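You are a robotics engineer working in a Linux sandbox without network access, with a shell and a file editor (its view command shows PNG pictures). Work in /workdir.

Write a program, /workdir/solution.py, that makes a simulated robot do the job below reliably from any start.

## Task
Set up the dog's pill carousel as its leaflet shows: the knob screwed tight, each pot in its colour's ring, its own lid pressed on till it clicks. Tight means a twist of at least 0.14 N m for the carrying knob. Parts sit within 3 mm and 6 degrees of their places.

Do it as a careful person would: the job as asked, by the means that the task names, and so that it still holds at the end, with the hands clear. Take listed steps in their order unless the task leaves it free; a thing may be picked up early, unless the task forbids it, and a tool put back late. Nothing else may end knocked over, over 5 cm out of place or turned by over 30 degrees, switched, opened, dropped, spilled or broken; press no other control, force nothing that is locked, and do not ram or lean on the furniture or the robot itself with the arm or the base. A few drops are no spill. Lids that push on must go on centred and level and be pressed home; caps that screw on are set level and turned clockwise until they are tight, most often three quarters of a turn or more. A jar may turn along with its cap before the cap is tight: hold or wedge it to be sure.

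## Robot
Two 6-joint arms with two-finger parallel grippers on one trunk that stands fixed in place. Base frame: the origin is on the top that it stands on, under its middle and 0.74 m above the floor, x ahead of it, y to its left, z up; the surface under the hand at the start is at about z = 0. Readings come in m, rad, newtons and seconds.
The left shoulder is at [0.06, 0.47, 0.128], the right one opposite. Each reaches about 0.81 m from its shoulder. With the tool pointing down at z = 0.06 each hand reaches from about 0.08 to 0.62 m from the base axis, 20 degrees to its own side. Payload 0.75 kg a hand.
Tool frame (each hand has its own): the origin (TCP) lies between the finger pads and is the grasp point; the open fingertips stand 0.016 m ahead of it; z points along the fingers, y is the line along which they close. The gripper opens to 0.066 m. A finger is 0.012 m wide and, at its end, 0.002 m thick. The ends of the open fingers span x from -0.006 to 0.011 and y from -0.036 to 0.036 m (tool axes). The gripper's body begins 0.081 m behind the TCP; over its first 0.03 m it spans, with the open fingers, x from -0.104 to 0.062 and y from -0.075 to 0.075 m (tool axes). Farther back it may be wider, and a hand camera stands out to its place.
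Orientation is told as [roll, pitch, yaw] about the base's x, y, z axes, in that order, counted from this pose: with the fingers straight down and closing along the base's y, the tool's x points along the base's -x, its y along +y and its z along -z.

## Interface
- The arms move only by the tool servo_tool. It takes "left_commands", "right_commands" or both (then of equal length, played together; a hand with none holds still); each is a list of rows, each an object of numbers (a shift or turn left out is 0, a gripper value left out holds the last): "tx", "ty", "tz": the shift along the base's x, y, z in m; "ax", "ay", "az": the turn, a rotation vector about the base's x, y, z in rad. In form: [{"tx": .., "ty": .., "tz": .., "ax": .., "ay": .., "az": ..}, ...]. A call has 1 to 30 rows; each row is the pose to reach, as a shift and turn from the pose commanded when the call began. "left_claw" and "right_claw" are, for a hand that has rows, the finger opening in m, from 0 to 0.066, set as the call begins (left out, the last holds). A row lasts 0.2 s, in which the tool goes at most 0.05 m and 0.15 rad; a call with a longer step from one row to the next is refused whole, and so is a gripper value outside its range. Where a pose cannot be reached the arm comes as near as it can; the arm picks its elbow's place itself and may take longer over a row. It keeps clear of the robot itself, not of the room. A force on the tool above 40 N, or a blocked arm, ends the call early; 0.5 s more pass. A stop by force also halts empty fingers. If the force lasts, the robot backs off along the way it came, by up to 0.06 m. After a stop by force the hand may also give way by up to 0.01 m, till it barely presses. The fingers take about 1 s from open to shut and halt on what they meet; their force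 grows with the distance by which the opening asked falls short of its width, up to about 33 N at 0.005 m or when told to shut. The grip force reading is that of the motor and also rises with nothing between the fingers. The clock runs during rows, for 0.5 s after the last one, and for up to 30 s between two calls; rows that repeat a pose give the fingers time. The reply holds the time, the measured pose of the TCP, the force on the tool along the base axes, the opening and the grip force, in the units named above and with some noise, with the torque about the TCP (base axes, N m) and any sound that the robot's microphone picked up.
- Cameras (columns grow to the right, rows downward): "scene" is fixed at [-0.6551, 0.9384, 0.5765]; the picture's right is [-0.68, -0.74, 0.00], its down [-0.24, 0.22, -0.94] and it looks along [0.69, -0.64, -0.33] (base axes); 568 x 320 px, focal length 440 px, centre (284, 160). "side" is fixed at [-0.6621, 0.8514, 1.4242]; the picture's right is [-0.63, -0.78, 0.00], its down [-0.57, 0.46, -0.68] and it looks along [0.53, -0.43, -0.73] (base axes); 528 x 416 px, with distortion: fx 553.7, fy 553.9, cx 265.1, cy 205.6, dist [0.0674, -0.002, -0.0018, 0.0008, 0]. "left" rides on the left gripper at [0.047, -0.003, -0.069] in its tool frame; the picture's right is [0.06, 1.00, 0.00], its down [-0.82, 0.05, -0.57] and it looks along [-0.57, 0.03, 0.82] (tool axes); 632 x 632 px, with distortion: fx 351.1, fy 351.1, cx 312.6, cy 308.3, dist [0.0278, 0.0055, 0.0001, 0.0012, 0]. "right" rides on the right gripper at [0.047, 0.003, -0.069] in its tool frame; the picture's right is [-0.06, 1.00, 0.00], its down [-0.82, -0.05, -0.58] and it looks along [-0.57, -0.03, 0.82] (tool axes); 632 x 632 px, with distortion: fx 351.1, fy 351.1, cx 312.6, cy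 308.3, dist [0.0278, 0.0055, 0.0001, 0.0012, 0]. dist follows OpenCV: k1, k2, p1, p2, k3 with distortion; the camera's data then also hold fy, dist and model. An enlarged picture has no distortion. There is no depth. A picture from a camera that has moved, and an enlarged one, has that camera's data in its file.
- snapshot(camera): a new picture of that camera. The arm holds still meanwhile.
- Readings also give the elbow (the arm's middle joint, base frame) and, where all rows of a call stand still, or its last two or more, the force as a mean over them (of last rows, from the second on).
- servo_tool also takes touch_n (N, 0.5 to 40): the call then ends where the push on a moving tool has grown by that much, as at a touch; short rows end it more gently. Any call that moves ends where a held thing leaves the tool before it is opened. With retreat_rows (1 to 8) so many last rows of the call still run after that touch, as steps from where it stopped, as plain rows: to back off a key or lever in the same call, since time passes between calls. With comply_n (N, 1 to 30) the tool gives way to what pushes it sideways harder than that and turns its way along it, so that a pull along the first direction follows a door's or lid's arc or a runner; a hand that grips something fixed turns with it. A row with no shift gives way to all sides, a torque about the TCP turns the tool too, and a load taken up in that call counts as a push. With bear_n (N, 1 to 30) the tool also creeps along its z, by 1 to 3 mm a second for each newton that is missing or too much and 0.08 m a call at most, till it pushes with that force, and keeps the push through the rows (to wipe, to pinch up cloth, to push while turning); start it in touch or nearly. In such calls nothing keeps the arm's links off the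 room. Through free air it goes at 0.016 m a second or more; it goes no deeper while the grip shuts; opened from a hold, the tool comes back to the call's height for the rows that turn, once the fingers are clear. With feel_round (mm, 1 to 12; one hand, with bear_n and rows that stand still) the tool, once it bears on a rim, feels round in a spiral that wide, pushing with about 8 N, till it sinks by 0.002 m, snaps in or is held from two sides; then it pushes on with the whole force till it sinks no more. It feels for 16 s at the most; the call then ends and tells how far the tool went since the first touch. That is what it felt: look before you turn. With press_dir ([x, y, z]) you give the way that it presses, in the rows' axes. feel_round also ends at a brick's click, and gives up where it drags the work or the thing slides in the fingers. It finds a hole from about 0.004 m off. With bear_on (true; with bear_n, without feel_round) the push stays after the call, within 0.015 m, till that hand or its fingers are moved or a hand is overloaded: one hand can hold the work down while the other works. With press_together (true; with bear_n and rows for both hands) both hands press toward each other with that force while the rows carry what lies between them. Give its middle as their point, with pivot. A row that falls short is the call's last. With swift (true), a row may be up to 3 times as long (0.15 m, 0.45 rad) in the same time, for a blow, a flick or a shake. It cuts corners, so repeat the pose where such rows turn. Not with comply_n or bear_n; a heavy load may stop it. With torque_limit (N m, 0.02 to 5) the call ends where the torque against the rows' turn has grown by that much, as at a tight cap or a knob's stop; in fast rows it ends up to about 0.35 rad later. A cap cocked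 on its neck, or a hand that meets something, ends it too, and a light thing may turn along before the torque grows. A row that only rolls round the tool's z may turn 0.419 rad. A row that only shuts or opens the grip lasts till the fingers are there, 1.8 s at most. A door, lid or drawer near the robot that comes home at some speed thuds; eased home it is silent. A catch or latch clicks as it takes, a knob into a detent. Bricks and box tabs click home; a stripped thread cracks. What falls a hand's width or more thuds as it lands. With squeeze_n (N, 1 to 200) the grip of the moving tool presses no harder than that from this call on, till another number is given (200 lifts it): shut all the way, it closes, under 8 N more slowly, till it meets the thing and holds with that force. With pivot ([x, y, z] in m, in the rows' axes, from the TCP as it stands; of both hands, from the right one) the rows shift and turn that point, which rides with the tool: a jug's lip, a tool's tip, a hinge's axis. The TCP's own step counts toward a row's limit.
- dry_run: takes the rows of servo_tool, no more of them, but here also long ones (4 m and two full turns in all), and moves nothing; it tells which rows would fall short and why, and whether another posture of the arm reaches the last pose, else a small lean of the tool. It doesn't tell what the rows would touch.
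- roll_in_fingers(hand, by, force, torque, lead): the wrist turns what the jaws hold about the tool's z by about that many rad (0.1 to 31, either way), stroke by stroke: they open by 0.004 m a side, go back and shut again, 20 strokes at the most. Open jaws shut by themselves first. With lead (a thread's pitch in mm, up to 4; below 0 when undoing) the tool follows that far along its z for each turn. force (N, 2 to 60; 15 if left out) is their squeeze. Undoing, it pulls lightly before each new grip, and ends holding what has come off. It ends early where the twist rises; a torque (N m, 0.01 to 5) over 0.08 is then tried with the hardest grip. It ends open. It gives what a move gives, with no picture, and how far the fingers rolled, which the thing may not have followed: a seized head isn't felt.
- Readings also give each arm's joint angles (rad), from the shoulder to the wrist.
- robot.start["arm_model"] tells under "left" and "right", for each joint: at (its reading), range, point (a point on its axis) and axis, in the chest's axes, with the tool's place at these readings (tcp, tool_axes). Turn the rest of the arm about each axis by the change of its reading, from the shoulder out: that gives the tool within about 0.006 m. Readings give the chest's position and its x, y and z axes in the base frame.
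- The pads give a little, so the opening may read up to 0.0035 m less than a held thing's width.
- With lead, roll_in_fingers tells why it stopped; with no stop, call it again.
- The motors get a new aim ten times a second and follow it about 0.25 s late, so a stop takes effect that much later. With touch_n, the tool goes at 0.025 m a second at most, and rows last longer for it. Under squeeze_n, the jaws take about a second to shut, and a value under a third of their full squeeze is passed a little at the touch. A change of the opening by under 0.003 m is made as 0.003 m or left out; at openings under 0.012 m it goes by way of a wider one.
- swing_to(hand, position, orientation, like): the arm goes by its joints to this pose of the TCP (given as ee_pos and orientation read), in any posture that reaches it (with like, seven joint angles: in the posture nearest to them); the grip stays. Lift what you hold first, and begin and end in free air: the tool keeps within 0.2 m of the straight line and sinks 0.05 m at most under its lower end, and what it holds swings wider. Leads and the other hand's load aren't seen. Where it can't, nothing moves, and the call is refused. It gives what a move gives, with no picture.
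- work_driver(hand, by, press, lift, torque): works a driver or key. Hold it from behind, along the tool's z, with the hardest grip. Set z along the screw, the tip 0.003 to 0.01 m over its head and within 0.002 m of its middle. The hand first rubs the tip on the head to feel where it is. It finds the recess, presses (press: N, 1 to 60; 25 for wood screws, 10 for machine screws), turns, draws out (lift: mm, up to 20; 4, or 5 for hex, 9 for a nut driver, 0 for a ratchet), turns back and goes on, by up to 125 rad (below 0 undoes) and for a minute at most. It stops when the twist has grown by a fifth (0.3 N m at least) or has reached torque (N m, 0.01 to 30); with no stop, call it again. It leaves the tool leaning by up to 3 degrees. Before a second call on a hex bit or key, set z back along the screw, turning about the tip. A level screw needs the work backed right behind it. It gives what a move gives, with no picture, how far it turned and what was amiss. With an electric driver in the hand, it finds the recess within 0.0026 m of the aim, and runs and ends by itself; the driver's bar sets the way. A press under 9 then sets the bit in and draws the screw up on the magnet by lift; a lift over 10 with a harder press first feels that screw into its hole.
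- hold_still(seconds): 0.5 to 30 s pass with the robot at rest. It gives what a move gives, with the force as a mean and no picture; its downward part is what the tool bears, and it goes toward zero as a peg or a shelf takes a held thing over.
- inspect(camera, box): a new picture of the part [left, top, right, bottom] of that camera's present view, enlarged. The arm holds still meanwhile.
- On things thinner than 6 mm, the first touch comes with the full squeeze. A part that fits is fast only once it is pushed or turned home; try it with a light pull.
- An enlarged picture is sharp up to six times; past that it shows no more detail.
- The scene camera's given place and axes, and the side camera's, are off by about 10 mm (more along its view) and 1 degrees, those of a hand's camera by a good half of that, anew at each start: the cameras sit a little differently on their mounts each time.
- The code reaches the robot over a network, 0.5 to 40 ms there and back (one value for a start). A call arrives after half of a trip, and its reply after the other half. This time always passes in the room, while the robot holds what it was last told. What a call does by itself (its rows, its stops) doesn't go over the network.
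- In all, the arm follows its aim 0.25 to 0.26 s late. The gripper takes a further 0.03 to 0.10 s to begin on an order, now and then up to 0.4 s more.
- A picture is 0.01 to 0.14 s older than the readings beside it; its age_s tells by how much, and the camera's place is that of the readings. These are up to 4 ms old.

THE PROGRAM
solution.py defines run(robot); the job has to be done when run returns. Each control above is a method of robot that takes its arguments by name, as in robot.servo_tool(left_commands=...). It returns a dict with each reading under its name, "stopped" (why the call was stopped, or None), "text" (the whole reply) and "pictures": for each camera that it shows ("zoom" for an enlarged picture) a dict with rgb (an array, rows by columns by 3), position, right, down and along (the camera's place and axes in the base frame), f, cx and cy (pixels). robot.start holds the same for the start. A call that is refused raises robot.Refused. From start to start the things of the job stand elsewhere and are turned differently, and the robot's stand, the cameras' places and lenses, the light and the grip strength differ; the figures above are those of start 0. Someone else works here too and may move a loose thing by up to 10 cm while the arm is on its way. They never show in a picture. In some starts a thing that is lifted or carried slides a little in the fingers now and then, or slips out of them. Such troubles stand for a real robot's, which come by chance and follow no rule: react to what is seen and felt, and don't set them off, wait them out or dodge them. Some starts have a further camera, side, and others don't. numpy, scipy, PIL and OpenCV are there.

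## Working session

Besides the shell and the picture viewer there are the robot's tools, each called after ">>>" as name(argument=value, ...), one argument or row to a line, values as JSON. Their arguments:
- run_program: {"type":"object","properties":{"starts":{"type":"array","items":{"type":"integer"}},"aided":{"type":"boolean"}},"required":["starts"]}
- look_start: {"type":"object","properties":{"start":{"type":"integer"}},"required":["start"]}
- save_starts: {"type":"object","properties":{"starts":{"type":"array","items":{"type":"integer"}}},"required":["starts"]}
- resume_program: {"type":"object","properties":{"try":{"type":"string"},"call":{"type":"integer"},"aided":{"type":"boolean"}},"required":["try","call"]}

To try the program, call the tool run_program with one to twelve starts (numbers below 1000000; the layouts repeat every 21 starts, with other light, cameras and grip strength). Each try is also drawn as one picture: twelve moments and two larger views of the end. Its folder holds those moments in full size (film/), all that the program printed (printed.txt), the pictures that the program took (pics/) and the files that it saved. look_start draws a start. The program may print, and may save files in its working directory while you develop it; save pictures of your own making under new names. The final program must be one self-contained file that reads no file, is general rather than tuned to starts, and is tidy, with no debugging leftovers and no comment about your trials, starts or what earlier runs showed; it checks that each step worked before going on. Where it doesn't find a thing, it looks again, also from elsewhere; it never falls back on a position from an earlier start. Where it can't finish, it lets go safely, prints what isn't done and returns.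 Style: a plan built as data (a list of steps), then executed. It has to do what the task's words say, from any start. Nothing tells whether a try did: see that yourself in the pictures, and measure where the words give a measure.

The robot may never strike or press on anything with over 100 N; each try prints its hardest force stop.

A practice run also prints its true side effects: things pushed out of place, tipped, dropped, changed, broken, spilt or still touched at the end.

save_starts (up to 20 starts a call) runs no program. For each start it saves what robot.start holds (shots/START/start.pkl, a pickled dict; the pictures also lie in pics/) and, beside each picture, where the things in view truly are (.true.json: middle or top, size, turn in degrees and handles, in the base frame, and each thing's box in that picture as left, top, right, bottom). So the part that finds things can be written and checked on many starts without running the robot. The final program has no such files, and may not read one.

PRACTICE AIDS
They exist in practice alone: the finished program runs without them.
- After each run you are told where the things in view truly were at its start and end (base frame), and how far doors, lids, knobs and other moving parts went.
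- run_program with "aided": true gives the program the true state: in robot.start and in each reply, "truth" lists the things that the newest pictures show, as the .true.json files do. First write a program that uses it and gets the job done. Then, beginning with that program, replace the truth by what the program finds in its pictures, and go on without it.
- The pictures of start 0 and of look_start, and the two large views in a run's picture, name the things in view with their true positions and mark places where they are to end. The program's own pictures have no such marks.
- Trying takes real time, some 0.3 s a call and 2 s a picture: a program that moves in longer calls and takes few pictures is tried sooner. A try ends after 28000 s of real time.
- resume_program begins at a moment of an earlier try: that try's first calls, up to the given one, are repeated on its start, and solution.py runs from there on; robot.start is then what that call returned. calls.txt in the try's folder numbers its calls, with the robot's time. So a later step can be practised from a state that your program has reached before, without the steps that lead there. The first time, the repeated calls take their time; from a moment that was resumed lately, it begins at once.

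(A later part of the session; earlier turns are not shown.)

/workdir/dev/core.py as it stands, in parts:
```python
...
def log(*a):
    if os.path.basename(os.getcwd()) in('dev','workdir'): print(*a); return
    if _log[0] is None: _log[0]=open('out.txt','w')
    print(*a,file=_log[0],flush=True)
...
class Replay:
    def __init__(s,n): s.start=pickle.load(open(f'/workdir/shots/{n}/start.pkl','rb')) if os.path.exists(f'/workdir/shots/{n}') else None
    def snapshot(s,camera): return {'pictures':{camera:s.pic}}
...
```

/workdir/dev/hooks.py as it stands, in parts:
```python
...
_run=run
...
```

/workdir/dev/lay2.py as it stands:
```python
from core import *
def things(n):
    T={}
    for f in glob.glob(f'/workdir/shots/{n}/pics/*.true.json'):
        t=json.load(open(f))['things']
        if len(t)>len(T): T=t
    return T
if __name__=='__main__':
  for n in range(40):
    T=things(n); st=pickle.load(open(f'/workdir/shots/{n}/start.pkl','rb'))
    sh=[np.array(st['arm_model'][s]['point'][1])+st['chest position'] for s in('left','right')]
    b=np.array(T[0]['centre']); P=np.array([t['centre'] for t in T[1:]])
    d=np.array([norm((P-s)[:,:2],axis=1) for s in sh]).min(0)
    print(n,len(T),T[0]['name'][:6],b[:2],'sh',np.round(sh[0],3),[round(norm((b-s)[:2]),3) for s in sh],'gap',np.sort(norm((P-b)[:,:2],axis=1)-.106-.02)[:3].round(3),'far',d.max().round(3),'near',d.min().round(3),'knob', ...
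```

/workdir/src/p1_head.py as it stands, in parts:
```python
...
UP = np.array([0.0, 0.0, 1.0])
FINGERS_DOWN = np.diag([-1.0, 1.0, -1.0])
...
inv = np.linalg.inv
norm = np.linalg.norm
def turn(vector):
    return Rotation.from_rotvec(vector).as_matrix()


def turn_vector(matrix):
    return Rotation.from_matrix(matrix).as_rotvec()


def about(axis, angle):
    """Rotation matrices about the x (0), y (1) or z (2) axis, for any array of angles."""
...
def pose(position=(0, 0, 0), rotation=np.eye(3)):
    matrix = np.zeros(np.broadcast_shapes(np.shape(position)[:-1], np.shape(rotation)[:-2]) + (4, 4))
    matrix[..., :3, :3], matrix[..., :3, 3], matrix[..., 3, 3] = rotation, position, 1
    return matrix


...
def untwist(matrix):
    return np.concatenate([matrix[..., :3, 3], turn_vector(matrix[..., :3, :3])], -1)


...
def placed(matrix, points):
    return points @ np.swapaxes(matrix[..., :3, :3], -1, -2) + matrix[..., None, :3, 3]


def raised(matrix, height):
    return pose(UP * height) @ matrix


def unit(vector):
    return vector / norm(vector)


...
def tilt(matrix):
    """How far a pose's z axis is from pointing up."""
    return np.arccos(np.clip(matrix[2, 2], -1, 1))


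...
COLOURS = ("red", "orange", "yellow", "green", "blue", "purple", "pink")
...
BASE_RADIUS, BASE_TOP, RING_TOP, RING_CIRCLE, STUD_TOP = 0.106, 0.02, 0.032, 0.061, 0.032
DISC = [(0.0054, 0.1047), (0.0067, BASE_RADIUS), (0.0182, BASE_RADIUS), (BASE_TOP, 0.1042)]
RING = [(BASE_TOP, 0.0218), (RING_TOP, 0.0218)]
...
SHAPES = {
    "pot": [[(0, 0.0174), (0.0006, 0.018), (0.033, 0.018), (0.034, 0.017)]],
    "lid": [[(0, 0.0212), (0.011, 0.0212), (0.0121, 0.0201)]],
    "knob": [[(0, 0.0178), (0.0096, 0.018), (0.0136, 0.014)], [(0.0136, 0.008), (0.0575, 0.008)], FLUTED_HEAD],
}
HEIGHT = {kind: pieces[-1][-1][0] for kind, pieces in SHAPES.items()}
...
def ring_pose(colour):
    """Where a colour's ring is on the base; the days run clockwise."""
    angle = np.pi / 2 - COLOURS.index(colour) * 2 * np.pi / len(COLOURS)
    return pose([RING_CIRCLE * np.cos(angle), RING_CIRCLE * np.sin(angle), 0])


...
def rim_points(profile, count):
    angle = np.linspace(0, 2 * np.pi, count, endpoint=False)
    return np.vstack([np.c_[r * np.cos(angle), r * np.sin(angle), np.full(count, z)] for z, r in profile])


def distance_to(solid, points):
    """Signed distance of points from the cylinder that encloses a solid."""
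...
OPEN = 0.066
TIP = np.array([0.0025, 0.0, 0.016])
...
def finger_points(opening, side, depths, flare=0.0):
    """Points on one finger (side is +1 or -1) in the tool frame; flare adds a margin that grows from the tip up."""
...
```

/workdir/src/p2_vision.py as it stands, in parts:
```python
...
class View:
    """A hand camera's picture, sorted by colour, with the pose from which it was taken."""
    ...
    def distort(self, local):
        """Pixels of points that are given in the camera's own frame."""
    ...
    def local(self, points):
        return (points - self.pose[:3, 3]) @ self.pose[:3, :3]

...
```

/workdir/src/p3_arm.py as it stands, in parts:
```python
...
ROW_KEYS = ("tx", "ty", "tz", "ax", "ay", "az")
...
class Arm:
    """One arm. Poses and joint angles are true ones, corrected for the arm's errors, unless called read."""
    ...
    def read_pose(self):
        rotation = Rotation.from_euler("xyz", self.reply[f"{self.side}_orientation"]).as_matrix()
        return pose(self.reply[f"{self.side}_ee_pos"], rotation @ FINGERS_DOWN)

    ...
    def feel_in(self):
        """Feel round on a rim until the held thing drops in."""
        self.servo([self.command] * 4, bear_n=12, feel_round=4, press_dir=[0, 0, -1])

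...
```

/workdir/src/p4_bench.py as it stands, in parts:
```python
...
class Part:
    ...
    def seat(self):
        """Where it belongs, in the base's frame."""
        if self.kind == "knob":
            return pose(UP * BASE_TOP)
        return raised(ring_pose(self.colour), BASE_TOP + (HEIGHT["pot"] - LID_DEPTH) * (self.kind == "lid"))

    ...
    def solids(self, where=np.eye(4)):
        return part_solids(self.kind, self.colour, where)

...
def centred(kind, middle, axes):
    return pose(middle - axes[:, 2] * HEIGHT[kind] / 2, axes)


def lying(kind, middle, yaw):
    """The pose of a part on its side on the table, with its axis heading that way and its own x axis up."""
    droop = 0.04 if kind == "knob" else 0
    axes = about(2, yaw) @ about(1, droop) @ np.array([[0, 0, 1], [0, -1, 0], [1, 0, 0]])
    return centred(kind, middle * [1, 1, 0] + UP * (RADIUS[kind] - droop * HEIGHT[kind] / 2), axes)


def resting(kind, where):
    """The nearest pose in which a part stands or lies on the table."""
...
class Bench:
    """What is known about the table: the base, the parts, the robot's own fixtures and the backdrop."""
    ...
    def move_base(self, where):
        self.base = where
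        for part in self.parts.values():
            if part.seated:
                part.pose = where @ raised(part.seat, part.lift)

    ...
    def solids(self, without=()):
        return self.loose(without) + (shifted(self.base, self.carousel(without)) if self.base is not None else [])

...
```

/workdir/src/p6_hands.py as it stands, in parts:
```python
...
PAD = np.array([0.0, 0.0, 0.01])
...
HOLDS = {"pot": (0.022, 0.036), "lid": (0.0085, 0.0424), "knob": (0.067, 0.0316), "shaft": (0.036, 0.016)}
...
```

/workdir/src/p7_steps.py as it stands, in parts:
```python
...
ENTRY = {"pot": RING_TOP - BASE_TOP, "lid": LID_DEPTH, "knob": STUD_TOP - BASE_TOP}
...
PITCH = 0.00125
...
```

>>> run_program(
  starts=[24,39,41,23],
)

```text
start 24: the program ran to its end; ended at 355 s after 185 calls; force stops 0; side effects: none; picture: runs/028_start24/film.png
truly, at the start (base frame, m): pill carousel base middle [0.328, -0.071, 0.016], turned -88.0 degrees; day pot middle [0.125, 0.041, 0.017], turned 62.0 degrees; day pot middle [0.495, 0.204, 0.017], turned 25.0 degrees; day pot middle [0.354, 0.329, 0.017], turned -11.0 degrees; day pot middle [0.398, 0.212, 0.017], turned -47.0 degrees; day pot middle [0.224, 0.247, 0.017], turned 96.0 degrees; day pot middle [0.34, 0.124, 0.017], turned -87.0 degrees; day pot middle [0.423, 0.099, 0.017], turned -19.0 degrees; day lid middle [0.278, -0.304, 0.006], turned -177.0 degrees; day lid middle [0.488, -0.096, 0.006], turned 76.0 degrees; day lid middle [0.484, -0.32, 0.006], turned 155.0 degrees; day lid middle [0.464, -0.428, 0.006], turned 33.0 degrees; day lid middle [0.082, -0.286, 0.006], turned 142.0 degrees; day lid middle [0.136, -0.141, 0.006], turned -112.0 degrees; day lid middle [0.405, -0.283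, 0.006], turned -51.0 degrees; carrying knob middle [0.216, -0.526, 0.017], turned 129.0 degrees
truly, at the end (base frame, m): pill carousel base middle [0.328, -0.071, 0.016], turned -88.0 degrees; day pot middle [0.125, 0.041, 0.017], turned 62.0 degrees; day pot middle [0.495, 0.204, 0.017], turned 25.0 degrees; day pot middle [0.354, 0.329, 0.017], turned -11.0 degrees; day pot middle [0.398, 0.212, 0.017], turned -47.0 degrees; day pot middle [0.224, 0.247, 0.017], turned 96.0 degrees; day pot middle [0.34, 0.124, 0.017], turned -87.0 degrees; day pot middle [0.423, 0.099, 0.017], turned -19.0 degrees; day lid middle [0.278, -0.304, 0.006], turned -177.0 degrees; day lid middle [0.488, -0.096, 0.006], turned 76.0 degrees; day lid middle [0.484, -0.32, 0.006], turned 155.0 degrees; day lid middle [0.464, -0.428, 0.006], turned 33.0 degrees; day lid middle [0.082, -0.286, 0.006], turned 142.0 degrees; day lid middle [0.136, -0.141, 0.006], turned -112.0 degrees; day lid middle [0.405, -0.283, 0.006], turned -51.0 degrees; carrying knob middle [0.216, -0.526, 0.017], turned 129.0 degrees
survey the table: The truth value of an array with more than one element is ambiguous. Use a.any() or a.all()
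survey the table: The truth value of an array with more than one element is ambiguous. Use a.any() or a.all()
survey the table: The truth value of an array with more than one element is ambiguous. Use a.any() or a.all()
survey the table: The truth value of an array with more than one element is ambiguous. Use a.any() or a.all()
survey the table: The truth value of an array with more than one element is ambiguous. Use a.any() or a.all()
Not done: survey the table; have the base within reach; screw the knob tight; seat the red pot; seat the orange pot; seat the yellow pot; seat the green pot; seat the blue pot; seat the purple pot; seat the pink pot; press the red lid on; press the orange lid on; press the yellow lid on; press the green lid on; press the blue lid on; press the purple lid on; press the pink lid on; check the red pot and lid; check the orange pot and lid; check the yellow pot and lid; check the green pot and lid; check the blue pot and lid; check the purple pot and lid; check the pink pot and lid

start 39: the program ran to its end; ended at 364 s after 190 calls; force stops 0; side effects: none; picture: runs/028_start39/film.png
truly, at the start (base frame, m): pill carousel base middle [0.443, -0.054, 0.016], turned 91.0 degrees; day pot middle [0.249, 0.136, 0.017], turned -116.0 degrees; day pot middle [0.2, -0.087, 0.017], turned 15.0 degrees; day pot middle [0.129, 0.019, 0.017], turned 69.0 degrees; day pot middle [0.354, 0.241, 0.017], turned 22.0 degrees; day pot middle [0.493, 0.154, 0.017], turned 161.0 degrees; day pot middle [0.212, 0.23, 0.017], turned 172.0 degrees; day pot middle [0.431, 0.101, 0.017], turned 168.0 degrees; day lid middle [0.146, -0.217, 0.006], turned -166.0 degrees; day lid middle [0.369, -0.355, 0.006], turned 140.0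 degrees; day lid middle [0.451, -0.414, 0.006], turned 90.0 degrees; day lid middle [0.276, -0.033, 0.006], turned -66.0 degrees; day lid middle [0.497, -0.319, 0.006], turned -6.0 degrees; day lid middle [0.269, -0.286, 0.006], turned 83.0 degrees; day lid middle [0.262, -0.415, 0.006], turned -31.0 degrees; carrying knob middle [0.496, -0.235, 0.017], turned 149.0 degrees
truly, at the end (base frame, m): pill carousel base middle [0.443, -0.054, 0.016], turned 91.0 degrees; day pot middle [0.249, 0.136, 0.017], turned -116.0 degrees; day pot middle [0.2, -0.087, 0.017], turned 15.0 degrees; day pot middle [0.129, 0.019, 0.017], turned 69.0 degrees; day pot middle [0.354, 0.241, 0.017], turned 22.0 degrees; day pot middle [0.493, 0.154, 0.017], turned 161.0 degrees; day pot middle [0.212, 0.23, 0.017], turned 172.0 degrees; day pot middle [0.431, 0.101, 0.017], turned 168.0 degrees; day lid middle [0.146, -0.217, 0.006], turned -166.0 degrees; day lid middle [0.369, -0.355, 0.006], turned 140.0 degrees; day lid middle [0.451, -0.414, 0.006], turned 90.0 degrees; day lid middle [0.276, -0.033, 0.006], turned -66.0 degrees; day lid middle [0.497, -0.319, 0.006], turned -6.0 degrees; day lid middle [0.269, -0.286, 0.006], turned 83.0 degrees; day lid middle [0.262, -0.415, 0.006], turned -31.0 degrees; carrying knob middle [0.496, -0.235, 0.017], turned 149.0 degrees
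survey the table: The truth value of an array with more than one element is ambiguous. Use a.any() or a.all()
survey the table: The truth value of an array with more than one element is ambiguous. Use a.any() or a.all()
survey the table: The truth value of an array with more than one element is ambiguous. Use a.any() or a.all()
survey the table: The truth value of an array with more than one element is ambiguous. Use a.any() or a.all()
survey the table: The truth value of an array with more than one element is ambiguous. Use a.any() or a.all()
Not done: survey the table; have the base within reach; screw the knob tight; seat the red pot; seat the orange pot; seat the yellow pot; seat the green pot; seat the blue pot; seat the purple pot; seat the pink pot; press the red lid on; press the orange lid on; press the yellow lid on; press the green lid on; press the blue lid on; press the purple lid on; press the pink lid on; check the red pot and lid; check the orange pot and lid; check the yellow pot and lid; check the green pot and lid; check the blue pot and lid; check the purple pot and lid; check the pink pot and lid

start 41: the program ran to its end; ended at 344 s after 186 calls; force stops 0; side effects: none; picture: runs/028_start41/film.png
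truly, at the start (base frame, m): pill carousel base middle [0.43, -0.061, 0.016], turned -78.0 degrees; day pot middle [0.31, 0.183, 0.017], turned -85.0 degrees; day pot middle [0.268, 0.369, 0.017], turned -38.0 degrees; day pot middle [0.184, 0.175, 0.017], turned -36.0 degrees; day pot middle [0.468, 0.217, 0.017], turned 9.0 degrees; day pot middle [0.247, 0.085, 0.017], turned 81.0 degrees; day pot middle [0.401, 0.257, 0.017], turned 119.0 degrees; day pot middle [0.516, 0.122, 0.017], turned -54.0 degrees; day lid middle [0.318, -0.332, 0.006], turned -144.0 degrees; day lid middle [0.382, -0.248, 0.006], turned 80.0 degrees; day lid middle [0.166, -0.315, 0.006], turned 18.0 degrees; day lid middle [0.206, -0.444, 0.006], turned 180.0 degrees; day lid middle [0.246, -0.137, 0.006], turned -3.0 degrees; day lid middle [0.303, -0.251, 0.006], turned -121.0 degrees; day lid middle [0.475, -0.234, 0.006], turned -84.0 degrees; carrying knob middle [0.354, -0.494, 0.017], turned -40.0 degrees
truly, at the end (base frame, m): pill carousel base middle [0.43, -0.061, 0.016], turned -78.0 degrees; day pot middle [0.31, 0.183, 0.017], turned -85.0 degrees; day pot middle [0.268, 0.369, 0.017], turned -38.0 degrees; day pot middle [0.184, 0.175, 0.017], turned -36.0 degrees; day pot middle [0.468, 0.217, 0.017], turned 9.0 degrees; day pot middle [0.247, 0.085, 0.017], turned 81.0 degrees; day pot middle [0.401, 0.257, 0.017], turned 119.0 degrees; day pot middle [0.516, 0.122, 0.017], turned -54.0 degrees; day lid middle [0.318, -0.332, 0.006], turned -144.0 degrees; day lid middle [0.382, -0.248, 0.006], turned 80.0 degrees; day lid middle [0.166, -0.315, 0.006], turned 18.0 degrees; day lid middle [0.206, -0.444, 0.006], turned 180.0 degrees; day lid middle [0.246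, -0.137, 0.006], turned -3.0 degrees; day lid middle [0.303, -0.251, 0.006], turned -121.0 degrees; day lid middle [0.475, -0.234, 0.006], turned -84.0 degrees; carrying knob middle [0.354, -0.494, 0.017], turned -40.0 degrees
survey the table: The truth value of an array with more than one element is ambiguous. Use a.any() or a.all()
survey the table: The truth value of an array with more than one element is ambiguous. Use a.any() or a.all()
survey the table: The truth value of an array with more than one element is ambiguous. Use a.any() or a.all()
survey the table: The truth value of an array with more than one element is ambiguous. Use a.any() or a.all()
survey the table: The truth value of an array with more than one element is ambiguous. Use a.any() or a.all()
Not done: survey the table; have the base within reach; screw the knob tight; seat the red pot; seat the orange pot; seat the yellow pot; seat the green pot; seat the blue pot; seat the purple pot; seat the pink pot; press the red lid on; press the orange lid on; press the yellow lid on; press the green lid on; press the blue lid on; press the purple lid on; press the pink lid on; check the red pot and lid; check the orange pot and lid; check the yellow pot and lid; check the green pot and lid; check the blue pot and lid; check the purple pot and lid; check the pink pot and lid

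start 23: the program ran to its end; ended at 375 s after 201 calls; force stops 0; side effects: none; picture: runs/028_start23/film.png
truly, at the start (base frame, m): pill carousel base middle [0.318, -0.156, 0.016], turned 89.0 degrees; day pot middle [0.401, 0.061, 0.017], turned -178.0 degrees; day pot middle [0.243, 0.018, 0.017], turned 36.0 degrees; day pot middle [0.397, 0.125, 0.017], turned 102.0 degrees; day pot middle [0.332, 0.013, 0.017], turned -122.0 degrees; day pot middle [0.374, -0.326, 0.017], turned -153.0 degrees; day pot middle [0.166, 0.108, 0.017], turned 87.0 degrees; day pot middle [0.074, -0.109, 0.017], turned -78.0 degrees; day lid middle [0.273, -0.422, 0.006], turned 23.0 degrees; day lid middle [0.444, -0.497, 0.006], turned 46.0 degrees; day lid middle [0.493, -0.125, 0.006], turned -162.0 degrees; day lid middle [0.439, -0.394, 0.006], turned -99.0 degrees; day lid middle [0.319, -0.548, 0.006], turned -25.0 degrees; day lid middle [0.051, -0.221, 0.006], turned 114.0 degrees; day lid middle [0.354, -0.393, 0.006], turned -5.0 degrees; carrying knob middle [0.203, -0.437, 0.017], turned -95.0 degrees
truly, at the end (base frame, m): pill carousel base middle [0.318, -0.156, 0.016], turned 89.0 degrees; day pot middle [0.401, 0.061, 0.017], turned -178.0 degrees; day pot middle [0.243, 0.018, 0.017], turned 36.0 degrees; day pot middle [0.397, 0.125, 0.017], turned 102.0 degrees; day pot middle [0.332, 0.013, 0.017], turned -122.0 degrees; day pot middle [0.374, -0.326, 0.017], turned -153.0 degrees; day pot middle [0.166, 0.108, 0.017], turned 87.0 degrees; day pot middle [0.074, -0.109, 0.017], turned -78.0 degrees; day lid middle [0.273, -0.422, 0.006], turned 23.0 degrees; day lid middle [0.444, -0.497, 0.006], turned 46.0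 degrees; day lid middle [0.493, -0.125, 0.006], turned -162.0 degrees; day lid middle [0.439, -0.394, 0.006], turned -99.0 degrees; day lid middle [0.319, -0.548, 0.006], turned -25.0 degrees; day lid middle [0.051, -0.221, 0.006], turned 114.0 degrees; day lid middle [0.354, -0.393, 0.006], turned -5.0 degrees; carrying knob middle [0.203, -0.437, 0.017], turned -95.0 degrees
survey the table: The truth value of an array with more than one element is ambiguous. Use a.any() or a.all()
survey the table: The truth value of an array with more than one element is ambiguous. Use a.any() or a.all()
survey the table: The truth value of an array with more than one element is ambiguous. Use a.any() or a.all()
survey the table: The truth value of an array with more than one element is ambiguous. Use a.any() or a.all()
survey the table: The truth value of an array with more than one element is ambiguous. Use a.any() or a.all()
Not done: survey the table; have the base within reach; screw the knob tight; seat the red pot; seat the orange pot; seat the yellow pot; seat the green pot; seat the blue pot; seat the purple pot; seat the pink pot; press the red lid on; press the orange lid on; press the yellow lid on; press the green lid on; press the blue lid on; press the purple lid on; press the pink lid on; check the red pot and lid; check the orange pot and lid; check the yellow pot and lid; check the green pot and lid; check the blue pot and lid; check the purple pot and lid; check the pink pot and lid
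```

```bash
cd /workdir && cut -c1-220 runs/028_start24/out.txt | head -50; ls runs/028_start24/pics | head -40; head -20 runs/028_start24/calls.txt
```

```text
STEP calibrate the arms 0
  #4calib left 0.8 0.03 [ 0.3278 -0.0797] [-0.97  0.83  0.5  -0.02  1.87 -0.96]
  #7calib left 0.87 0.21 [ 0.3231 -0.0749] [-1.16  0.38  1.71  0.28  0.3   2.84]
  #11calib left 0.86 0.26 [ 0.3214 -0.0741] [-0.93  0.39  1.66 -0.78  0.49 -2.08]
  #14calib left 0.77 0.34 [ 0.3224 -0.0746] [-1.14  1.    0.54  0.09  1.42  2.68]
  #17calib left 0.8 0.63 [ 0.322  -0.0742] [-1.49  0.26  1.63  0.54  0.89 -1.05]
  #19calib left 0.76 0.99 [ 0.3217 -0.0746] [-0.7   0.34  1.51 -0.59  1.04  1.28]
  #21calib left 0.75 1.05 [ 0.3216 -0.0746] [-1.55  0.5   1.25  0.79  1.19  1.71]
  #24calib left 0.92 1.07 [ 0.3216 -0.0746] [-1.05  0.71  0.9  -0.14  1.15 -2.75]
  #26calib left 0.73 1.14 [ 0.3216 -0.0746] [-0.65  0.78  0.79 -0.79  1.49 -1.67]
  route 6 0.0356 [0.061 0.086] [[-0.65, 0.78, 0.79, -0.79, 1.49, -1.67], [0.0, -0.16, 1.7, 0.0, 1.6, 0.0]]
  #28  #30  #32calib right 0.78 0.07 [ 0.3202 -0.0657] [0.35 0.08 1.27 0.04 1.9  0.  ]
  #35calib right 0.83 0.23 [ 0.3297 -0.0666] [ 1.27  0.02  2.09 -0.95  0.5  -1.84]
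  #39calib right 0.85 0.27 [ 0.3275 -0.0657] [ 0.91 -0.03  2.14  0.42  0.26  2.63]
  #41calib right 0.79 0.29 [ 0.3263 -0.0674] [ 1.41  1.07  0.5  -0.52  1.87  2.02]
  #44calib right 0.64 0.43 [ 0.3259 -0.0675] [ 0.58  1.16  0.33  0.51  1.99 -2.08]
  #46calib right 0.79 0.46 [ 0.326  -0.0674] [ 0.67  0.06  2.03  0.64  0.68 -1.17]
  #48calib right 0.82 0.52 [ 0.326  -0.0674] [ 1.62  0.09  1.84 -0.64  1.12  1.53]
  #51calib right 0.9 0.51 [ 0.326  -0.0674] [ 1.01  0.49  1.2  -0.07  1.26 -2.82]
  #54calib right 0.73 0.53 [ 0.326  -0.0673] [0.45 0.89 0.6  0.77 1.93 1.32]
agree [ 0.01524449 -0.00966894] 0.6028284208771484
STEP survey the table 54
  #56  #58  #60  #62  #64  #67  #69  #71  #73  #75TROUBLE survey the table The truth value of an array with more than one element is ambiguous. Use a.any() or a.all() 183.5 Traceback (most recent call last):
  File "solution.py", line 1753, in perform
    step.action(self, *(self.bench.parts[key] for key in step.parts))
    ~~~~~~~~~~~^^^^^^^^^^^^^^^^^^^^^^^^^^^^^^^^^^^^^^^^^^^^^^^^^^^^^^
  File "solution.py", line 1168, in survey
    log(self.bench.base[:3, 3].round(4), [(str(p), None if p.pose is None else p.middle.round(3).tolist()) for p in self.bench.parts.values()])
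    ~~~^^^^^^^^^^^^^^^^^^^^^^^^^^^^^^^^^^^^^^^^^^^^^^^^^^^^^^^^^^^^^^^^^^^^^^^^^^^^^^^^^^^^^^^^^^^^^^^^^^^^^^^^^^^^^^^^^^^^^^^^^^^^^^^^^^^^^^^^
  File "solution.py", line 1788, in log
    if a[0]=='  pic': print(f'  #{a[1]}',end='',file=_out[0])
       ^^^^^^^^^^^^^
ValueError: The truth value of an array with more than one element is ambiguous. Use a.any() or a.all()

STEP survey the table 75
  #80  found base [ 0.33 -0.07  0.  ] 0.8
  #82  #84  #86  #88  #90  #93  #95  #97  #99  #101TROUBLE survey the table The truth value of an array with more than one element is ambiguous. Use a.any() or a.all() 223.1 Traceback (most recent call last):
  File "solution.py", line 1753, in perform
    step.action(self, *(self.bench.parts[key] for key in step.parts))
    ~~~~~~~~~~~^^^^^^^^^^^^^^^^^^^^^^^^^^^^^^^^^^^^^^^^^^^^^^^^^^^^^^
  File "solution.py", line 1168, in survey
    log(self.bench.base[:3, 3].round(4), [(str(p), None if p.pose is None else p.middle.round(3).tolist()) for p in self.bench.parts.values()])
    ~~~^^^^^^^^^^^^^^^^^^^^^^^^^^^^^^^^^^^^^^^^^^^^^^^^^^^^^^^^^^^^^^^^^^^^^^^^^^^^^^^^^^^^^^^^^^^^^^^^^^^^^^^^^^^^^^^^^^^^^^^^^^^^^^^^^^^^^^^^
  File "solution.py", line 1788, in log
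    if a[0]=='  pic': print(f'  #{a[1]}',end='',file=_out[0])
       ^^^^^^^^^^^^^
ValueError: The truth value of an array with more than one element is ambiguous. Use a.any() or a.all()

STEP survey the table 101
  #106  found base [ 0.33 -0.07  0.  ] 0.77
000_left.json
000_left.png
000_right.json
000_right.png
000_scene.json
000_scene.png
000_side.json
000_side.png
004_left.json
004_left.png
008_left.json
008_left.png
014_left.json
014_left.png
019_left.json
019_left.png
023_left.json
023_left.png
026_left.json
026_left.png
029_left.json
029_left.png
034_left.json
034_left.png
036_left.json
036_left.png
039_right.json
039_right.png
041_right.json
041_right.png
043_right.json
043_right.png
047_right.json
047_right.png
053_right.json
053_right.png
056_right.json
056_right.png
060_right.json
060_right.png
1 0.8 s swing_to
2 1.6 s swing_to
3 4.1 s servo_tool
4 4.2 s snapshot
5 11.0 s servo_tool
6 14.7 s servo_tool
7 14.8 s snapshot
8 21.6 s servo_tool
9 28.1 s servo_tool
10 29.7 s servo_tool
11 29.7 s snapshot
12 36.5 s servo_tool
13 43.1 s servo_tool
14 43.1 s snapshot
15 49.9 s servo_tool
16 51.5 s servo_tool
17 51.5 s snapshot
18 55.0 s servo_tool
19 55.1 s snapshot
20 60.6 s servo_tool
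```

```bash
cd /workdir && sed -i "s/if a\[0\]=='  pic'/if isinstance(a[0],str) and a[0]=='  pic'/" dev/hooks.py && cat dev/k3.py dev/plansim.py; python - <<'E'
import pickle
s=pickle.load(open('/workdir/shots/24/start.pkl','rb'))
print({k:(v if k not in('pictures','text','arm_model') else '..') for k,v in s.items()})
print({k:v for k,v in s['pictures']['left'].items() if k!='rgb'})
E
grep -h -m3 '!!' runs/019_start0/out.txt runs/021_start22/out.txt | cut -c1-200
```

```text
from core import *
from lay2 import things
def world(n):
    R=Job(Replay(n)); T=things(n); B=R.bench
    B.base=pose(np.array(T[0]['centre'])*[1,1,0],about(2,np.radians(T[0]['yaw']))); B.backdrop[:]=0.66
    for p,t in zip(B.parts.values(),T[1:]):
        p.pose=pose(np.array(t['centre'])*[1,1,0]) if p.kind!='knob' else None
    return R,T
if __name__=='__main__':
  R,T=world(3); B=R.bench; k=B.parts['knob','grey']; arm=R.arms[1]
  for yaw in np.arange(0,6.28,.39):
    k.pose=lying('knob',np.array(T[-1]['centre']),yaw)
    out=[]
    for lean,pen in RIGHTING_LEANS:
        picks=k.pose@SPINS[::18]@grip_on('knob',lean); out.append(R.cost(arm,picks,OPEN,k).min())
    print(round(yaw,2),np.round(out,1))
"""walk through the plan with true positions, teleporting the parts"""
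from k3 import *
import sys,io,contextlib
for n in map(int,sys.argv[1:]):
  for flip in (0,1):
    R,T=world(n); B=R.bench; k=B.parts['knob','grey']
    k.pose=lying('knob',np.array(T[-1]['centre']),np.radians(T[-1]['yaw'])+flip*np.pi)
    out=[]; t0=time.time()
    for p in [k]+list(B.parts.values())[:14*flip]:
        s=''
        for bother in (0.8,2,4,8,16):
            with contextlib.redirect_stdout(io.StringIO()): m=R.choose(p,bother)
            if not m.arm: s+='NONE'; break
            s+=m.arm.side[0].upper() if m.seating else m.arm.side[0]
            grip=inv(p.pose)@m.pick; op=R.opening_for(m.arm,m.pick,p,m.span)
            gg=m.arm.guard_gap(m.pick[None],np.vstack([BODY_POINTS,both_fingers(op)]))[0]
            if op<min(m.span+.02,.065) or gg<.012: s+=f'[{(op-m.span)*500:.0f},{gg*1000:.0f}]'
            if m.seating:
                s+=f'{m.cost:.1f}'+(f'/{np.arccos(min(1,-grip[2,2])):.2f}' if grip[2,2]>-.999 else ''); break
            if m.cost>1: s+=f'({m.cost:.1f})'
            p.pose=resting(p.kind,m.put@inv(grip))
        p.seated=True; B.move_base(B.base); out.append(s)
    print(n,' '.join(out),round(time.time()-t0),end=' | ' if not flip else '\n')
{'stopped': None, 'text': '..', 'clock': 0.0, 'left_ee_pos': [0.3485, 0.05, 0.2126], 'left_orientation': [0.019, 0.014, -0.007], 'left_contact_force': [-0.2, -0.1, 0.5], 'left_moment': [0.02, -0.01, -0.02], 'left_grip_width': 0.066, 'left_gripper_force': 0.1, 'left_joint angles': [0.969, 0.627, 0.0, 0.688, 0.002, 1.852, 0.96], 'left_elbow': [0.1869, 0.285, 0.3359], 'right_ee_pos': [0.2914, -0.2013, 0.2963], 'right_orientation': [-0.016, 0.012, 0.003], 'right_contact_force': [-0.6, 0.2, -0.1], 'right_moment': [-0.04, 0.0, -0.01], 'right_grip_width': 0.066, 'right_gripper_force': 0.0, 'right_joint angles':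 [0.86, 0.023, 0.0, 1.314, 0.0, 1.824, 0.855], 'right_elbow': [0.103, -0.4201, 0.4269], 'chest position': [-0.0, 0.0001, 0.1279], 'chest axes': [[1.0, 0.0, 0.0], [0.0, 1.0, 0.0], [0.0, 0.0, 1.0]], 'pictures': '..', 'arm_model': '..'}
{'position': array([0.3021, 0.0466, 0.2816]), 'right': array([-0.0522,  0.9984,  0.0213]), 'down': array([0.8256, 0.0312, 0.5634]), 'along': array([ 0.5618,  0.047 , -0.8259]), 'f': 351.1, 'cx': 312.6, 'cy': 308.3, 'fy': 351.1, 'dist': array([0.0278, 0.0055, 0.0001, 0.0012, 0.    ]), 'model': 'radial', 'age_s': 0.122}
  !! right 451.6 None stopped in row 21 (right hand): the torque grew by the amount asked; the commanded pose is now the measured one
  !! right 452.9 None stopped in row 2 (right hand): the torque grew by the amount asked; the commanded pose is now the measured one
  !! right 455.0 None stopped in row 2 (right hand): the torque grew by the amount asked; the commanded pose is now the measured one
  !! right 456.5 None stopped in row 22 (right hand): the torque grew by the amount asked; the commanded pose is now the measured one
  !! right 678.4 thud None
  !! right 907.8 snap None
```

```bash
cd /workdir/dev && cat > mock.py <<'E'
"""mock.py START [fault rate] [seed]: run the plan on a crude kinematic stand-in, to shake out Python errors"""
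import sys
from core import *
from lay2 import things
RGB=dict(red=(200,30,30),orange=(225,105,25),yellow=(220,190,40),green=(40,150,60),blue=(40,90,200),purple=(120,55,180),pink=(225,125,175),white=(222,222,218),grey=(100,102,106))
class Mock:
    class Refused(Exception): pass
    def __init__(s,n,rate=0,seed=0):
        s.start=pickle.load(open(f'/workdir/shots/{n}/start.pkl','rb')); T=things(n); s.rate=rate; s.rng=np.random.default_rng(seed)
        s.k={a:Arm(s,a) for a in('left','right')}; s.B=B=Bench([a.shoulder for a in s.k.values()])
        B.base=pose(np.array(T[0]['centre'])*[1,1,0],about(2,np.radians(T[0]['yaw'])))
        for p,t in zip(B.parts.values(),T[1:]):
            c=np.array(t['centre']); p.pose=pose(c*[1,1,0]) if p.kind!='knob' else lying('knob',c,np.radians(t['yaw']))
        s.h={a:dict(cmd=k.read_pose(),at=k.read_pose(),w=OPEN,held=None,F=0.,M=0.) for a,k in s.k.items()}; s.clock=0; s.heard=None
    def reply(s,stopped=None):
        r=dict(stopped=stopped,clock=round(s.clock,1),text='')
        if s.heard: r['heard']=s.heard; s.heard=None
        for a,h in s.h.items():
            r[a+'_ee_pos']=h['at'][:3,3].round(4).tolist(); r[a+'_orientation']=Rotation.from_matrix(h['at'][:3,:3]@FINGERS_DOWN).as_euler('xyz').round(4).tolist()
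            r[a+'_grip_width']=h['w']; r[a+'_contact_force']=[0,0,round(h['F'],1)]; r[a+'_moment']=[0,0,h['M']]; r[a+'_joint angles']=[0]*7
        return r
    def floor(s,p):
        B=s.B; seat=B.base@p.seat; off=norm((p.pose-seat)[:2,3])
        if tilt(p.pose)<.2 and off<.003: return seat[2,3]+dict(pot=0,lid=0 if p.clicked else .002,knob=p.lift if p.seated else .0073)[p.kind],True
        if tilt(p.pose)<.2 and off<.03: return seat[2,3]+ENTRY[p.kind],False
        return resting(p.kind,p.pose)[2,3],False
    def go(s,a,T):
        h=s.h[a]; h['cmd']=T; p=h['held']; push=0; before=h['at']
        if p:
            p.pose=T@h['rel']; z,on=s.floor(p)
            if p.kind=='knob' and on and p.pose[2,3]<z+.001:
                d=-turn_vector(T[:3,:3]@before[:3,:3].T)[2]
                if not p.seated: p.lift=.0073
                p.seated=True
                if d>1e-4:
                    p.lift-=d*PITCH/6.283; h['M']=.08+max(0,-p.lift)/PITCH*6.283*3; z=BASE_TOP+p.lift
            push=max(z-p.pose[2,3],0)
            if p.kind=='lid' and on and push*2500>17 and not p.clicked: p.clicked=True; s.heard='snap'; push-=.002
        elif h['w']<.01:
            tip=placed(T,TIP[None])[0]
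            for q in s.B.parts.values():
                if q.kind=='lid' and norm((tip-q.middle)[:2])<.02:
                    push=max(q.pose[2,3]+HEIGHT['lid']-tip[2],0)
                    if q.seated and not q.clicked and push*2500>17: q.clicked=True; q.lift=0; s.heard='snap'; s.B.move_base(s.B.base); push-=.002
            for c in COLOURS:
                d=(tip-(s.B.base@ring_pose(c))[:3,3])*[1,1,0]
                if tip[2]<RING_TOP and .012<norm(d)<.03 and s.inring==c: s.B.move_base(pose(d-.012*unit(d))@s.B.base)
                elif tip[2]<RING_TOP and norm(d)<.012: s.inring=c
        h['at']=raised(T,push); h['F']=push*2500
        if p: p.pose=h['at']@h['rel']
    inring=None
    def claw(s,a,w):
        h=s.h[a]; p=h['held']
        if p and w>h['w']+.002:
            z,on=s.floor(p); h['held']=None; h['M']=0; h['F']=0
            if on and p.pose[2,3]<z+.004:
                p.seated=True; p.lift=max(z-(s.B.base@p.seat)[2,3],0); s.B.move_base(s.B.base)
            else: p.seated=False; p.pose=resting(p.kind,p.pose)
        if w<h['w'] and not h['held']:
            for p in s.B.parts.values():
                pad=placed(inv(p.pose)@h['at'],PAD[None])[0]
                if norm(pad[:2])<.012 and -.004<pad[2]<HEIGHT[p.kind]+.002:
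                    span=HOLDS['shaft' if p.kind=='knob' and pad[2]<.052 else p.kind][1]
                    if w<span<h['w']+.002:
                        h['held']=p; h['rel']=inv(h['at'])@p.pose; w=span-.0015
                        if p.kind!='knob': p.seated=False
                        break
        h['w']=w
    def fault(s,a,far):
        h=s.h[a]; p=h['held']; g=s.rng
        if not far or g.random()>s.rate: return
        if p and not p.seated:
            if g.random()<.5:
                h['rel']=pose([g.normal(0,.002),0,g.uniform(0,.003)])@h['rel']; log('\n>>> slide',p)
            else:
                m=p.middle+np.r_[g.normal(0,.01,2),0]
                for _ in range(200):
                    if min(distance_to(x,m*[1,1,0]+UP*.01) for x in s.B.solids([p]))>(.05 if p.kind=='knob' else .032): break
                    m=m+np.r_[g.normal(0,.02,2),0]
                how=g.choice(['up','side','over']) if p.kind!='knob' else 'side'
                if how=='side' and p.kind=='lid' or how=='over' and p.kind=='lid': how='up'
                p.pose=resting(p.kind,centred(p.kind,m,np.eye(3) if how=='up' else FINGERS_DOWN)) if how!='side' else lying(p.kind,m,g.uniform(0,6.3))
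                h['held']=None; h['w']=0.; s.heard='thud'; log('\n>>> drop',p,how,m.round(3))
        elif g.random()<.25:
            loose=[q for q in s.B.parts.values() if not q.seated and all(x['held'] is not q for x in s.h.values())]
            q=loose[g.integers(len(loose))] if loose and g.random()<.8 else None
            for _ in range(100):
                d=about(2,g.uniform(0,6.3))@[g.uniform(.03,.09),0,0]
                if q is None:
                    c=s.B.base[:3,3]+d
                    if all(distance_to(x,c+UP*.01)>.115 for x in s.B.loose()) and .25<c[0]<.46: s.B.move_base(pose(d)@s.B.base@pose(rotation=about(2,g.normal(0,.3)))); log('\n>>> base moved',d.round(3)); break
                elif min(distance_to(x,q.middle+d) for x in s.B.solids([q])+s.B.fixtures)>(.06 if q.kind=='knob' else .04) and .08<(q.middle+d)[0]<.52: q.pose=pose(d)@q.pose; log('\n>>> moved',q,d.round(3)); break
    def servo_tool(s,left_commands=None,right_commands=None,left_claw=None,right_claw=None,torque_limit=None,bear_n=None,**o):
        a='left' if left_commands else 'right'; rows=left_commands or right_commands; h=s.h[a]; T0=h['cmd']
        R=np.array([[r[k] for k in ROW_KEYS] for r in rows]); assert 1<=len(R)<=30 and np.isfinite(R).all()
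        Ts=pose(T0[:3,3]+R[:,:3],turn(R[:,3:])@T0[:3,:3]); d=untwist(inv(np.r_[T0[None],Ts[:-1]])@Ts)
        if norm(d[:,:3],axis=1).max()>.05 or (norm(d[:,3:],axis=1)>np.where(norm(d[:,3:5],axis=1)<.003,.419,.15)).any(): raise s.Refused(f'long row {d.round(3)}')
        w=left_claw if a=='left' else right_claw
        if w is not None: assert 0<=w<=.066; s.claw(a,w)
        M0=h['M']
        for i,T in enumerate(Ts):
            s.clock+=.2; s.go(a,T)
            if i==5: s.fault(a,norm(R[-1,:3])>.08)
            if torque_limit and h['M']-M0>torque_limit: return s.reply('the torque grew')
        if bear_n:
            for _ in range(80):
                if h['F']<bear_n: s.go(a,raised(h['cmd'],-.001))
            if 'feel_round' not in o: h['cmd']=h['at']; return s.reply('borne')
        s.clock+=.5
        return s.reply()
    def swing_to(s,hand,position,orientation,like):
        s.go(hand,pose(position,Rotation.from_euler('xyz',orientation).as_matrix()@FINGERS_DOWN)); return s.reply()
    def snapshot(s,camera):
        p=dict(s.start['pictures'][camera]); C=s.h[camera]['at']@s.k[camera].mount
        p.update(position=C[:3,3],right=C[:3,0],down=C[:3,1],along=C[:3,2]); v=View.__new__(View); v.pose=C
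        v.focal=np.array([p['f'],p['fy']]); v.centre=np.array([p['cx'],p['cy']]); v.distortion=np.array(p['dist'])
        im=np.full((1264,1264,3),(190,190,195),np.uint8); eye=C[:3,3]
        def fill(pts,c):
            l=v.local(pts); l=l[l[:,2]>.01]
            if len(l)>2: cv2.fillConvexPoly(im,cv2.convexHull(((v.distort(l)*2+.5)*8).round().astype(np.int32)),[int(x) for x in c],cv2.LINE_8,3)
        for x in np.arange(-.3,.65,.05):
            for y in np.arange(-1,1,.05): fill(np.array([[x+i,y+j,0] for i in(0,.051) for j in(0,.051)]),(175,125,80))
        B=s.B; fill(placed(B.base,rim_points(DISC,120)),RGB['white']); items=[]
        for c in COLOURS: items.append((B.base@ring_pose(c),0,'ring',c,None))
        for q in B.parts.values(): items.append((q.pose,dict(pot=1,lid=2,knob=1)[q.kind],q.kind,q.colour,q))
        held=[h['held'] for h in s.h.values()]
        for T,o,kind,c,q in sorted(items,key=lambda i:(i[1]>0,i[4] in held and i[4] is not None and i[0][2,3]>.07,-round(norm((i[0][:3,3]-eye)[:2]),2),i[1])):
            col=np.array(RGB[c])
            if kind=='ring': fill(placed(T,rim_points(RING,60)),col*.8); fill(placed(T,rim_points([(RING_TOP,.0218)],60)),col); fill(placed(T,rim_points([(RING_TOP,.0185)],60)),col*.5); continue
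            face=(eye-T[:3,3])@T[:3,2]>HEIGHT[kind]/2
            for pr in SHAPES[kind]:
                if kind=='pot' and q.seated: pr=[(.012,.018)]+pr[2:]
                fill(placed(T,rim_points(pr,60)),col*dict(pot=.92,lid=1.05,knob=1)[kind])
            if kind!='knob' and (kind=='pot')==face: fill(placed(T,rim_points([(HEIGHT[kind]*face,.015)],60)),col*.45)
        for side in(1,-1): fill(placed(s.h[camera]['at'],finger_points(s.h[camera]['w'],side,np.linspace(.016,-.081,12))),(12,12,12))
        p['rgb']=cv2.resize(im,(632,632),interpolation=cv2.INTER_AREA); s.last=p['rgb']
        return dict(s.reply(),pictures={camera:p})
if __name__=='__main__':
    a=sys.argv; M=Mock(int(a[1]),float(a[2]) if len(a)>2 else 0,int(a[3]) if len(a)>3 else 0); t0=time.time()
    import core; core.log=log=lambda *x: None if isinstance(x[0],str) and x[0]=='  pic' else print(*x,flush=True)
    core._run(M)
    print('RESULT',a[1:],[str(p) for p in M.B.parts.values() if not(p.seated and p.lift<.001)],round(M.clock),round(time.time()-t0))
E
(timeout 560 python mock.py 24 > m24.txt 2>&1 &) ; timeout 560 python mock.py 39 > m39.txt 2>&1; sleep 5; grep -A12 -E "TROUBLE|RESULT|Traceback" m24.txt | cut -c1-200 | head -60;  grep -A12 -E "TROUBLE|RESULT|Traceback" m39.txt | cut -c1-200 | head -60
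```

```text
TROUBLE seat the red pot the red pot does not go in 466.2 
STEP seat the red pot -1
  found base [ 0.328 -0.071  0.   ] 0.56
  !! right 479.8 None borne [0.36 0.27 1.99 0.   0.88 0.01]
  before [ 352.7 -359.    32. ]
  let go [ 352.7 -359.    32. ] [-0.  -0.   0.7 -0.  -0.  -0. ] 0.066
  lifted [ 0.  -0.  -0.3  0.5  0.8 -2. ]
  ideal right 0.88
the red pot direct right 0.88 lean 0.0 at [ 0.35  -0.36   0.017] to [ 0.386 -0.069  0.052] q [[0.36, 0.27, 1.99, 0.0, 0.88, 0.01], [0.89, 0.84, 1.0, 0.0, 1.3, -2.46]] t 484.1
  refit 1.0 123 [-0.  -0.   0.1  0.6 -0.1  0. ]
  glance the red lid [0.127 0.049 0.002] [ 0.358 -0.357  0.002] 0.69
  refit 1.0 168 [ 0.   0.1 -0.2  0.5 -0.1 -0. ]
  at grip [-0.  0. -0. -0. -0.  0.] 0.066
--
TROUBLE seat the red pot the red pot does not go in 519.6 
STEP seat the red pot -1
  found base [ 0.328 -0.071  0.   ] 0.57
  !! right 530.9 None borne [ 1.39  0.65  1.41  0.    1.08 -0.  ]
  before [140.4 -27.2  32.2]
  let go [140.7 -27.2  32. ] [ 0.  -0.   0.3 -0.  -0.  -0. ] 0.066
  lifted [ 0.1 -0.3 -0.5  0.5  0.1 -0.9]
  ideal right 0.88
the red pot direct right 0.88 lean 0.0 at [ 0.14  -0.03   0.017] to [ 0.387 -0.068  0.052] q [[1.39, 0.65, 1.41, 0.0, 1.09, -0.0], [0.89, 0.84, 0.99, 0.0, 1.3, -1.76]] t 535.2
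  refit 1.0 123 [-0.  -0.1  0.2  0.2 -0.1  0. ]
  glance the red lid [ 0.358 -0.357  0.002] [ 0.142 -0.022  0.002] 0.69
  refit 1.0 168 [ 0.   0.1 -0.2  0.4 -0.1 -0. ]
  at grip [ 0.   0.   0.1  0.   0.  -0. ] 0.066
--
TROUBLE seat the red pot the red pot does not go in 567.8 
STEP seat the red pot -1
  found base [ 0.328 -0.071  0.   ] 0.56
  !! right 578.7 None borne [ 0.56  0.77  1.21 -0.    1.17  0.04]
  before [ 472.2 -208.6   32. ]
  let go [ 472.1 -208.5   31.9] [-0.   0.   0.5 -0.  -0.  -0. ] 0.066
  lifted [ 0.1  0.2 -0.1  0.   0.5 -2.3]
  ideal right 0.98
the red pot direct right 0.98 lean 0.0 at [ 0.47  -0.21   0.017] to [ 0.387 -0.07   0.052] q [[0.57, 0.76, 1.21, -0.0, 1.17, 0.04], [0.89, 0.84, 1.01, 0.0, 1.3, -2.81]] t 583.0
  refit 1.0 122 [-0.1 -0.   0.2  0.2 -0.2 -0. ]
  glance the red lid [ 0.142 -0.022  0.002] [ 0.477 -0.206  0.002] 0.69
  refit 1.0 168 [ 0.   0.1 -0.2  0.2 -0.3 -0. ]
  at grip [-0.   0.   0.1 -0.  -0.  -0. ] 0.066
--
TROUBLE seat the red pot the red pot does not go in 618.9 
STEP seat the red pot -1
  found base [ 0.328 -0.071  0.   ] 0.57
  !! right 631.2 None borne [ 1.35  0.85  1.05  0.    1.24 -0.04]
  before [170.4  32.5  31.9]
  let go [170.7  32.4  31.9] [-0.  -0.   0.7 -0.  -0.  -0. ] 0.066
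  lifted [ 0.2 -0.3  0.   0.5  0.4 -0.8]
  ideal right 1.33
the red pot direct right 1.33 lean 0.08 at [0.17  0.03  0.017] to [ 0.388 -0.068  0.053] q [[1.35, 0.8, 1.15, 0.0, 1.12, -0.04], [0.86, 0.84, 1.0, 0.08, 1.29, -1.47]] t 635.5
  refit 1.0 127 [-0.  -0.1  0.1 -0.1  0.5  0. ]
  glance the red lid [ 0.477 -0.206  0.002] [0.172 0.039 0.002] 0.66
  refit 1.0 171 [ 0.   0.1 -0.2  0.5 -0.6 -0. ]
  at grip [ 0.   0.   0.1  0.1  0.1 -0. ] 0.066
--
TROUBLE seat the red pot the red pot does not go in 667.3 
STEP seat the orange pot -1
  found base [ 0.328 -0.071  0.   ] 0.56
  !! right 678.4 None borne [ 0.58  0.22  2.05 -0.01  0.79  0.06]
TROUBLE seat the red pot the hand does not get to the red pot 437.9 
STEP seat the red pot -1
  found base [ 0.422 -0.076 -0.   ] 0.99
  ideal right 0.77
the red pot relay left 2.51 lean 0.0 at [0.249 0.136 0.017] to [ 0.17  -0.032  0.032] q [[-1.06, 0.47, 1.7, 0.0, 0.97, 0.34], [-1.35, 0.85, 1.05, 0.0, 1.24, 0.04]] t 444.2
  refit 1.0 80 [-0.   0.1  0.   0.  -0.2 -0. ]
  refit 1.0 134 [ 0.  -0.1 -0.1 -0.   0.  -0. ]
  at grip [ 0.1  0.   0.1  0.1  0.2 -0.1] 0.066
  refit 1.0 96 [ 0.  -0.  -0.  -0.1  0.4 -0. ]
  held 1.0 1.0 59 [-0.  -0.  -0.   0.1  1.2  0. ] 0.034499999999999996
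  held 1.0 1.0 106 [-0.  -0.  -0.   0.3  0.9  0. ] 0.034499999999999996
  glance the orange lid [ 0.369 -0.355  0.   ] [ 0.208 -0.112  0.   ] 0.69
  down [0.1 0.  0.2 0.  0.5 0.3] [0, 0, np.float64(5.4)]
--
TROUBLE seat the red pot the red pot does not go in 508.1 
STEP seat the red pot -1
  found base [ 0.422 -0.076  0.   ] 0.53
  !! right 516.8 None borne [ 0.52  0.52  1.61  0.    1.   -0.01]
  before [ 412.1 -268.5   32.1]
  let go [ 412.1 -268.6   32.1] [-0.  -0.   0.7 -0.  -0.  -0. ] 0.066
  lifted [ 0.1 -0.1 -0.   0.5  0.1  0.4]
  ideal right 0.79
the red pot direct right 0.79 lean 0.0 at [ 0.41  -0.27   0.017] to [ 0.364 -0.076  0.052] q [[0.52, 0.52, 1.62, 0.0, 1.0, -0.0], [0.91, 0.77, 1.13, 0.0, 1.25, 0.55]] t 521.1
  refit 1.0 122 [ 0.1 -0.1  0.2 -0.  -0.1  0. ]
  glance the red lid [ 0.169 -0.022  0.002] [ 0.417 -0.266  0.002] 0.69
  refit 1.0 168 [-0.   0.1 -0.1  0.4 -0.1  0. ]
  at grip [-0.   0.  -0.   0.  -0.1 -0.1] 0.066
--
TROUBLE seat the red pot the red pot does not go in 551.7 
STEP seat the red pot -1
  found base [ 0.422 -0.076  0.   ] 0.54
  !! right 560.2 None borne [1.08 0.23 2.05 0.   0.87 0.03]
  before [ 201.1 -207.6   32.1]
  let go [ 201.2 -207.6   32.1] [-0.  -0.   0.7 -0.  -0.  -0. ] 0.066
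  lifted [-0.1 -0.1  0.   0.5 -0.1  0.3]
  ideal right 0.81
the red pot direct right 0.81 lean 0.0 at [ 0.2   -0.21   0.017] to [ 0.364 -0.078  0.052] q [[1.08, 0.23, 2.05, 0.0, 0.87, 0.03], [0.91, 0.77, 1.13, 0.0, 1.24, 1.24]] t 564.5
  refit 1.0 122 [ 0.  -0.3  0.2  0.3  0.2  0. ]
  glance the red lid [ 0.417 -0.266  0.002] [ 0.146 -0.217  0.   ] 1.0
  refit 1.0 168 [-0.   0.2 -0.1  0.7 -0.3  0. ]
  at grip [-0.1  0.  -0.   0.  -0.   0.1] 0.066
--
TROUBLE seat the red pot the red pot does not go in 595.5 
STEP seat the red pot -1
  found base [ 0.422 -0.076  0.   ] 0.53
  !! right 604.2 None borne [ 0.51  0.72  1.29  0.    1.13 -0.01]
  before [ 472.  -238.5   32. ]
  let go [ 472.  -238.6   32. ] [-0.  -0.   0.7 -0.  -0.  -0. ] 0.066
  lifted [ 0.  -0.1  0.1  0.5 -0.   0.8]
  ideal right 0.87
the red pot direct right 0.87 lean 0.0 at [ 0.47  -0.24   0.017] to [ 0.363 -0.076  0.052] q [[0.51, 0.72, 1.29, -0.0, 1.13, -0.01], [0.92, 0.77, 1.12, 0.0, 1.25, 0.2]] t 608.5
  refit 1.0 122 [ 0.1 -0.1  0.2  0.1  0.2  0. ]
  glance the red lid [ 0.146 -0.217  0.   ] [ 0.477 -0.236  0.002] 0.68
  refit 1.0 168 [-0.   0.1 -0.1  0.1 -0.   0. ]
  at grip [ 0.  -0.1 -0.  -0.   0.  -0.1] 0.066
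--
TROUBLE seat the red pot the red pot does not go in 639.1 
STEP seat the orange pot -1
  found base [ 0.422 -0.076  0.   ] 0.55
  !! right 647.2 None borne [ 0.67  0.43  1.76  0.    0.95 -0.03]
```

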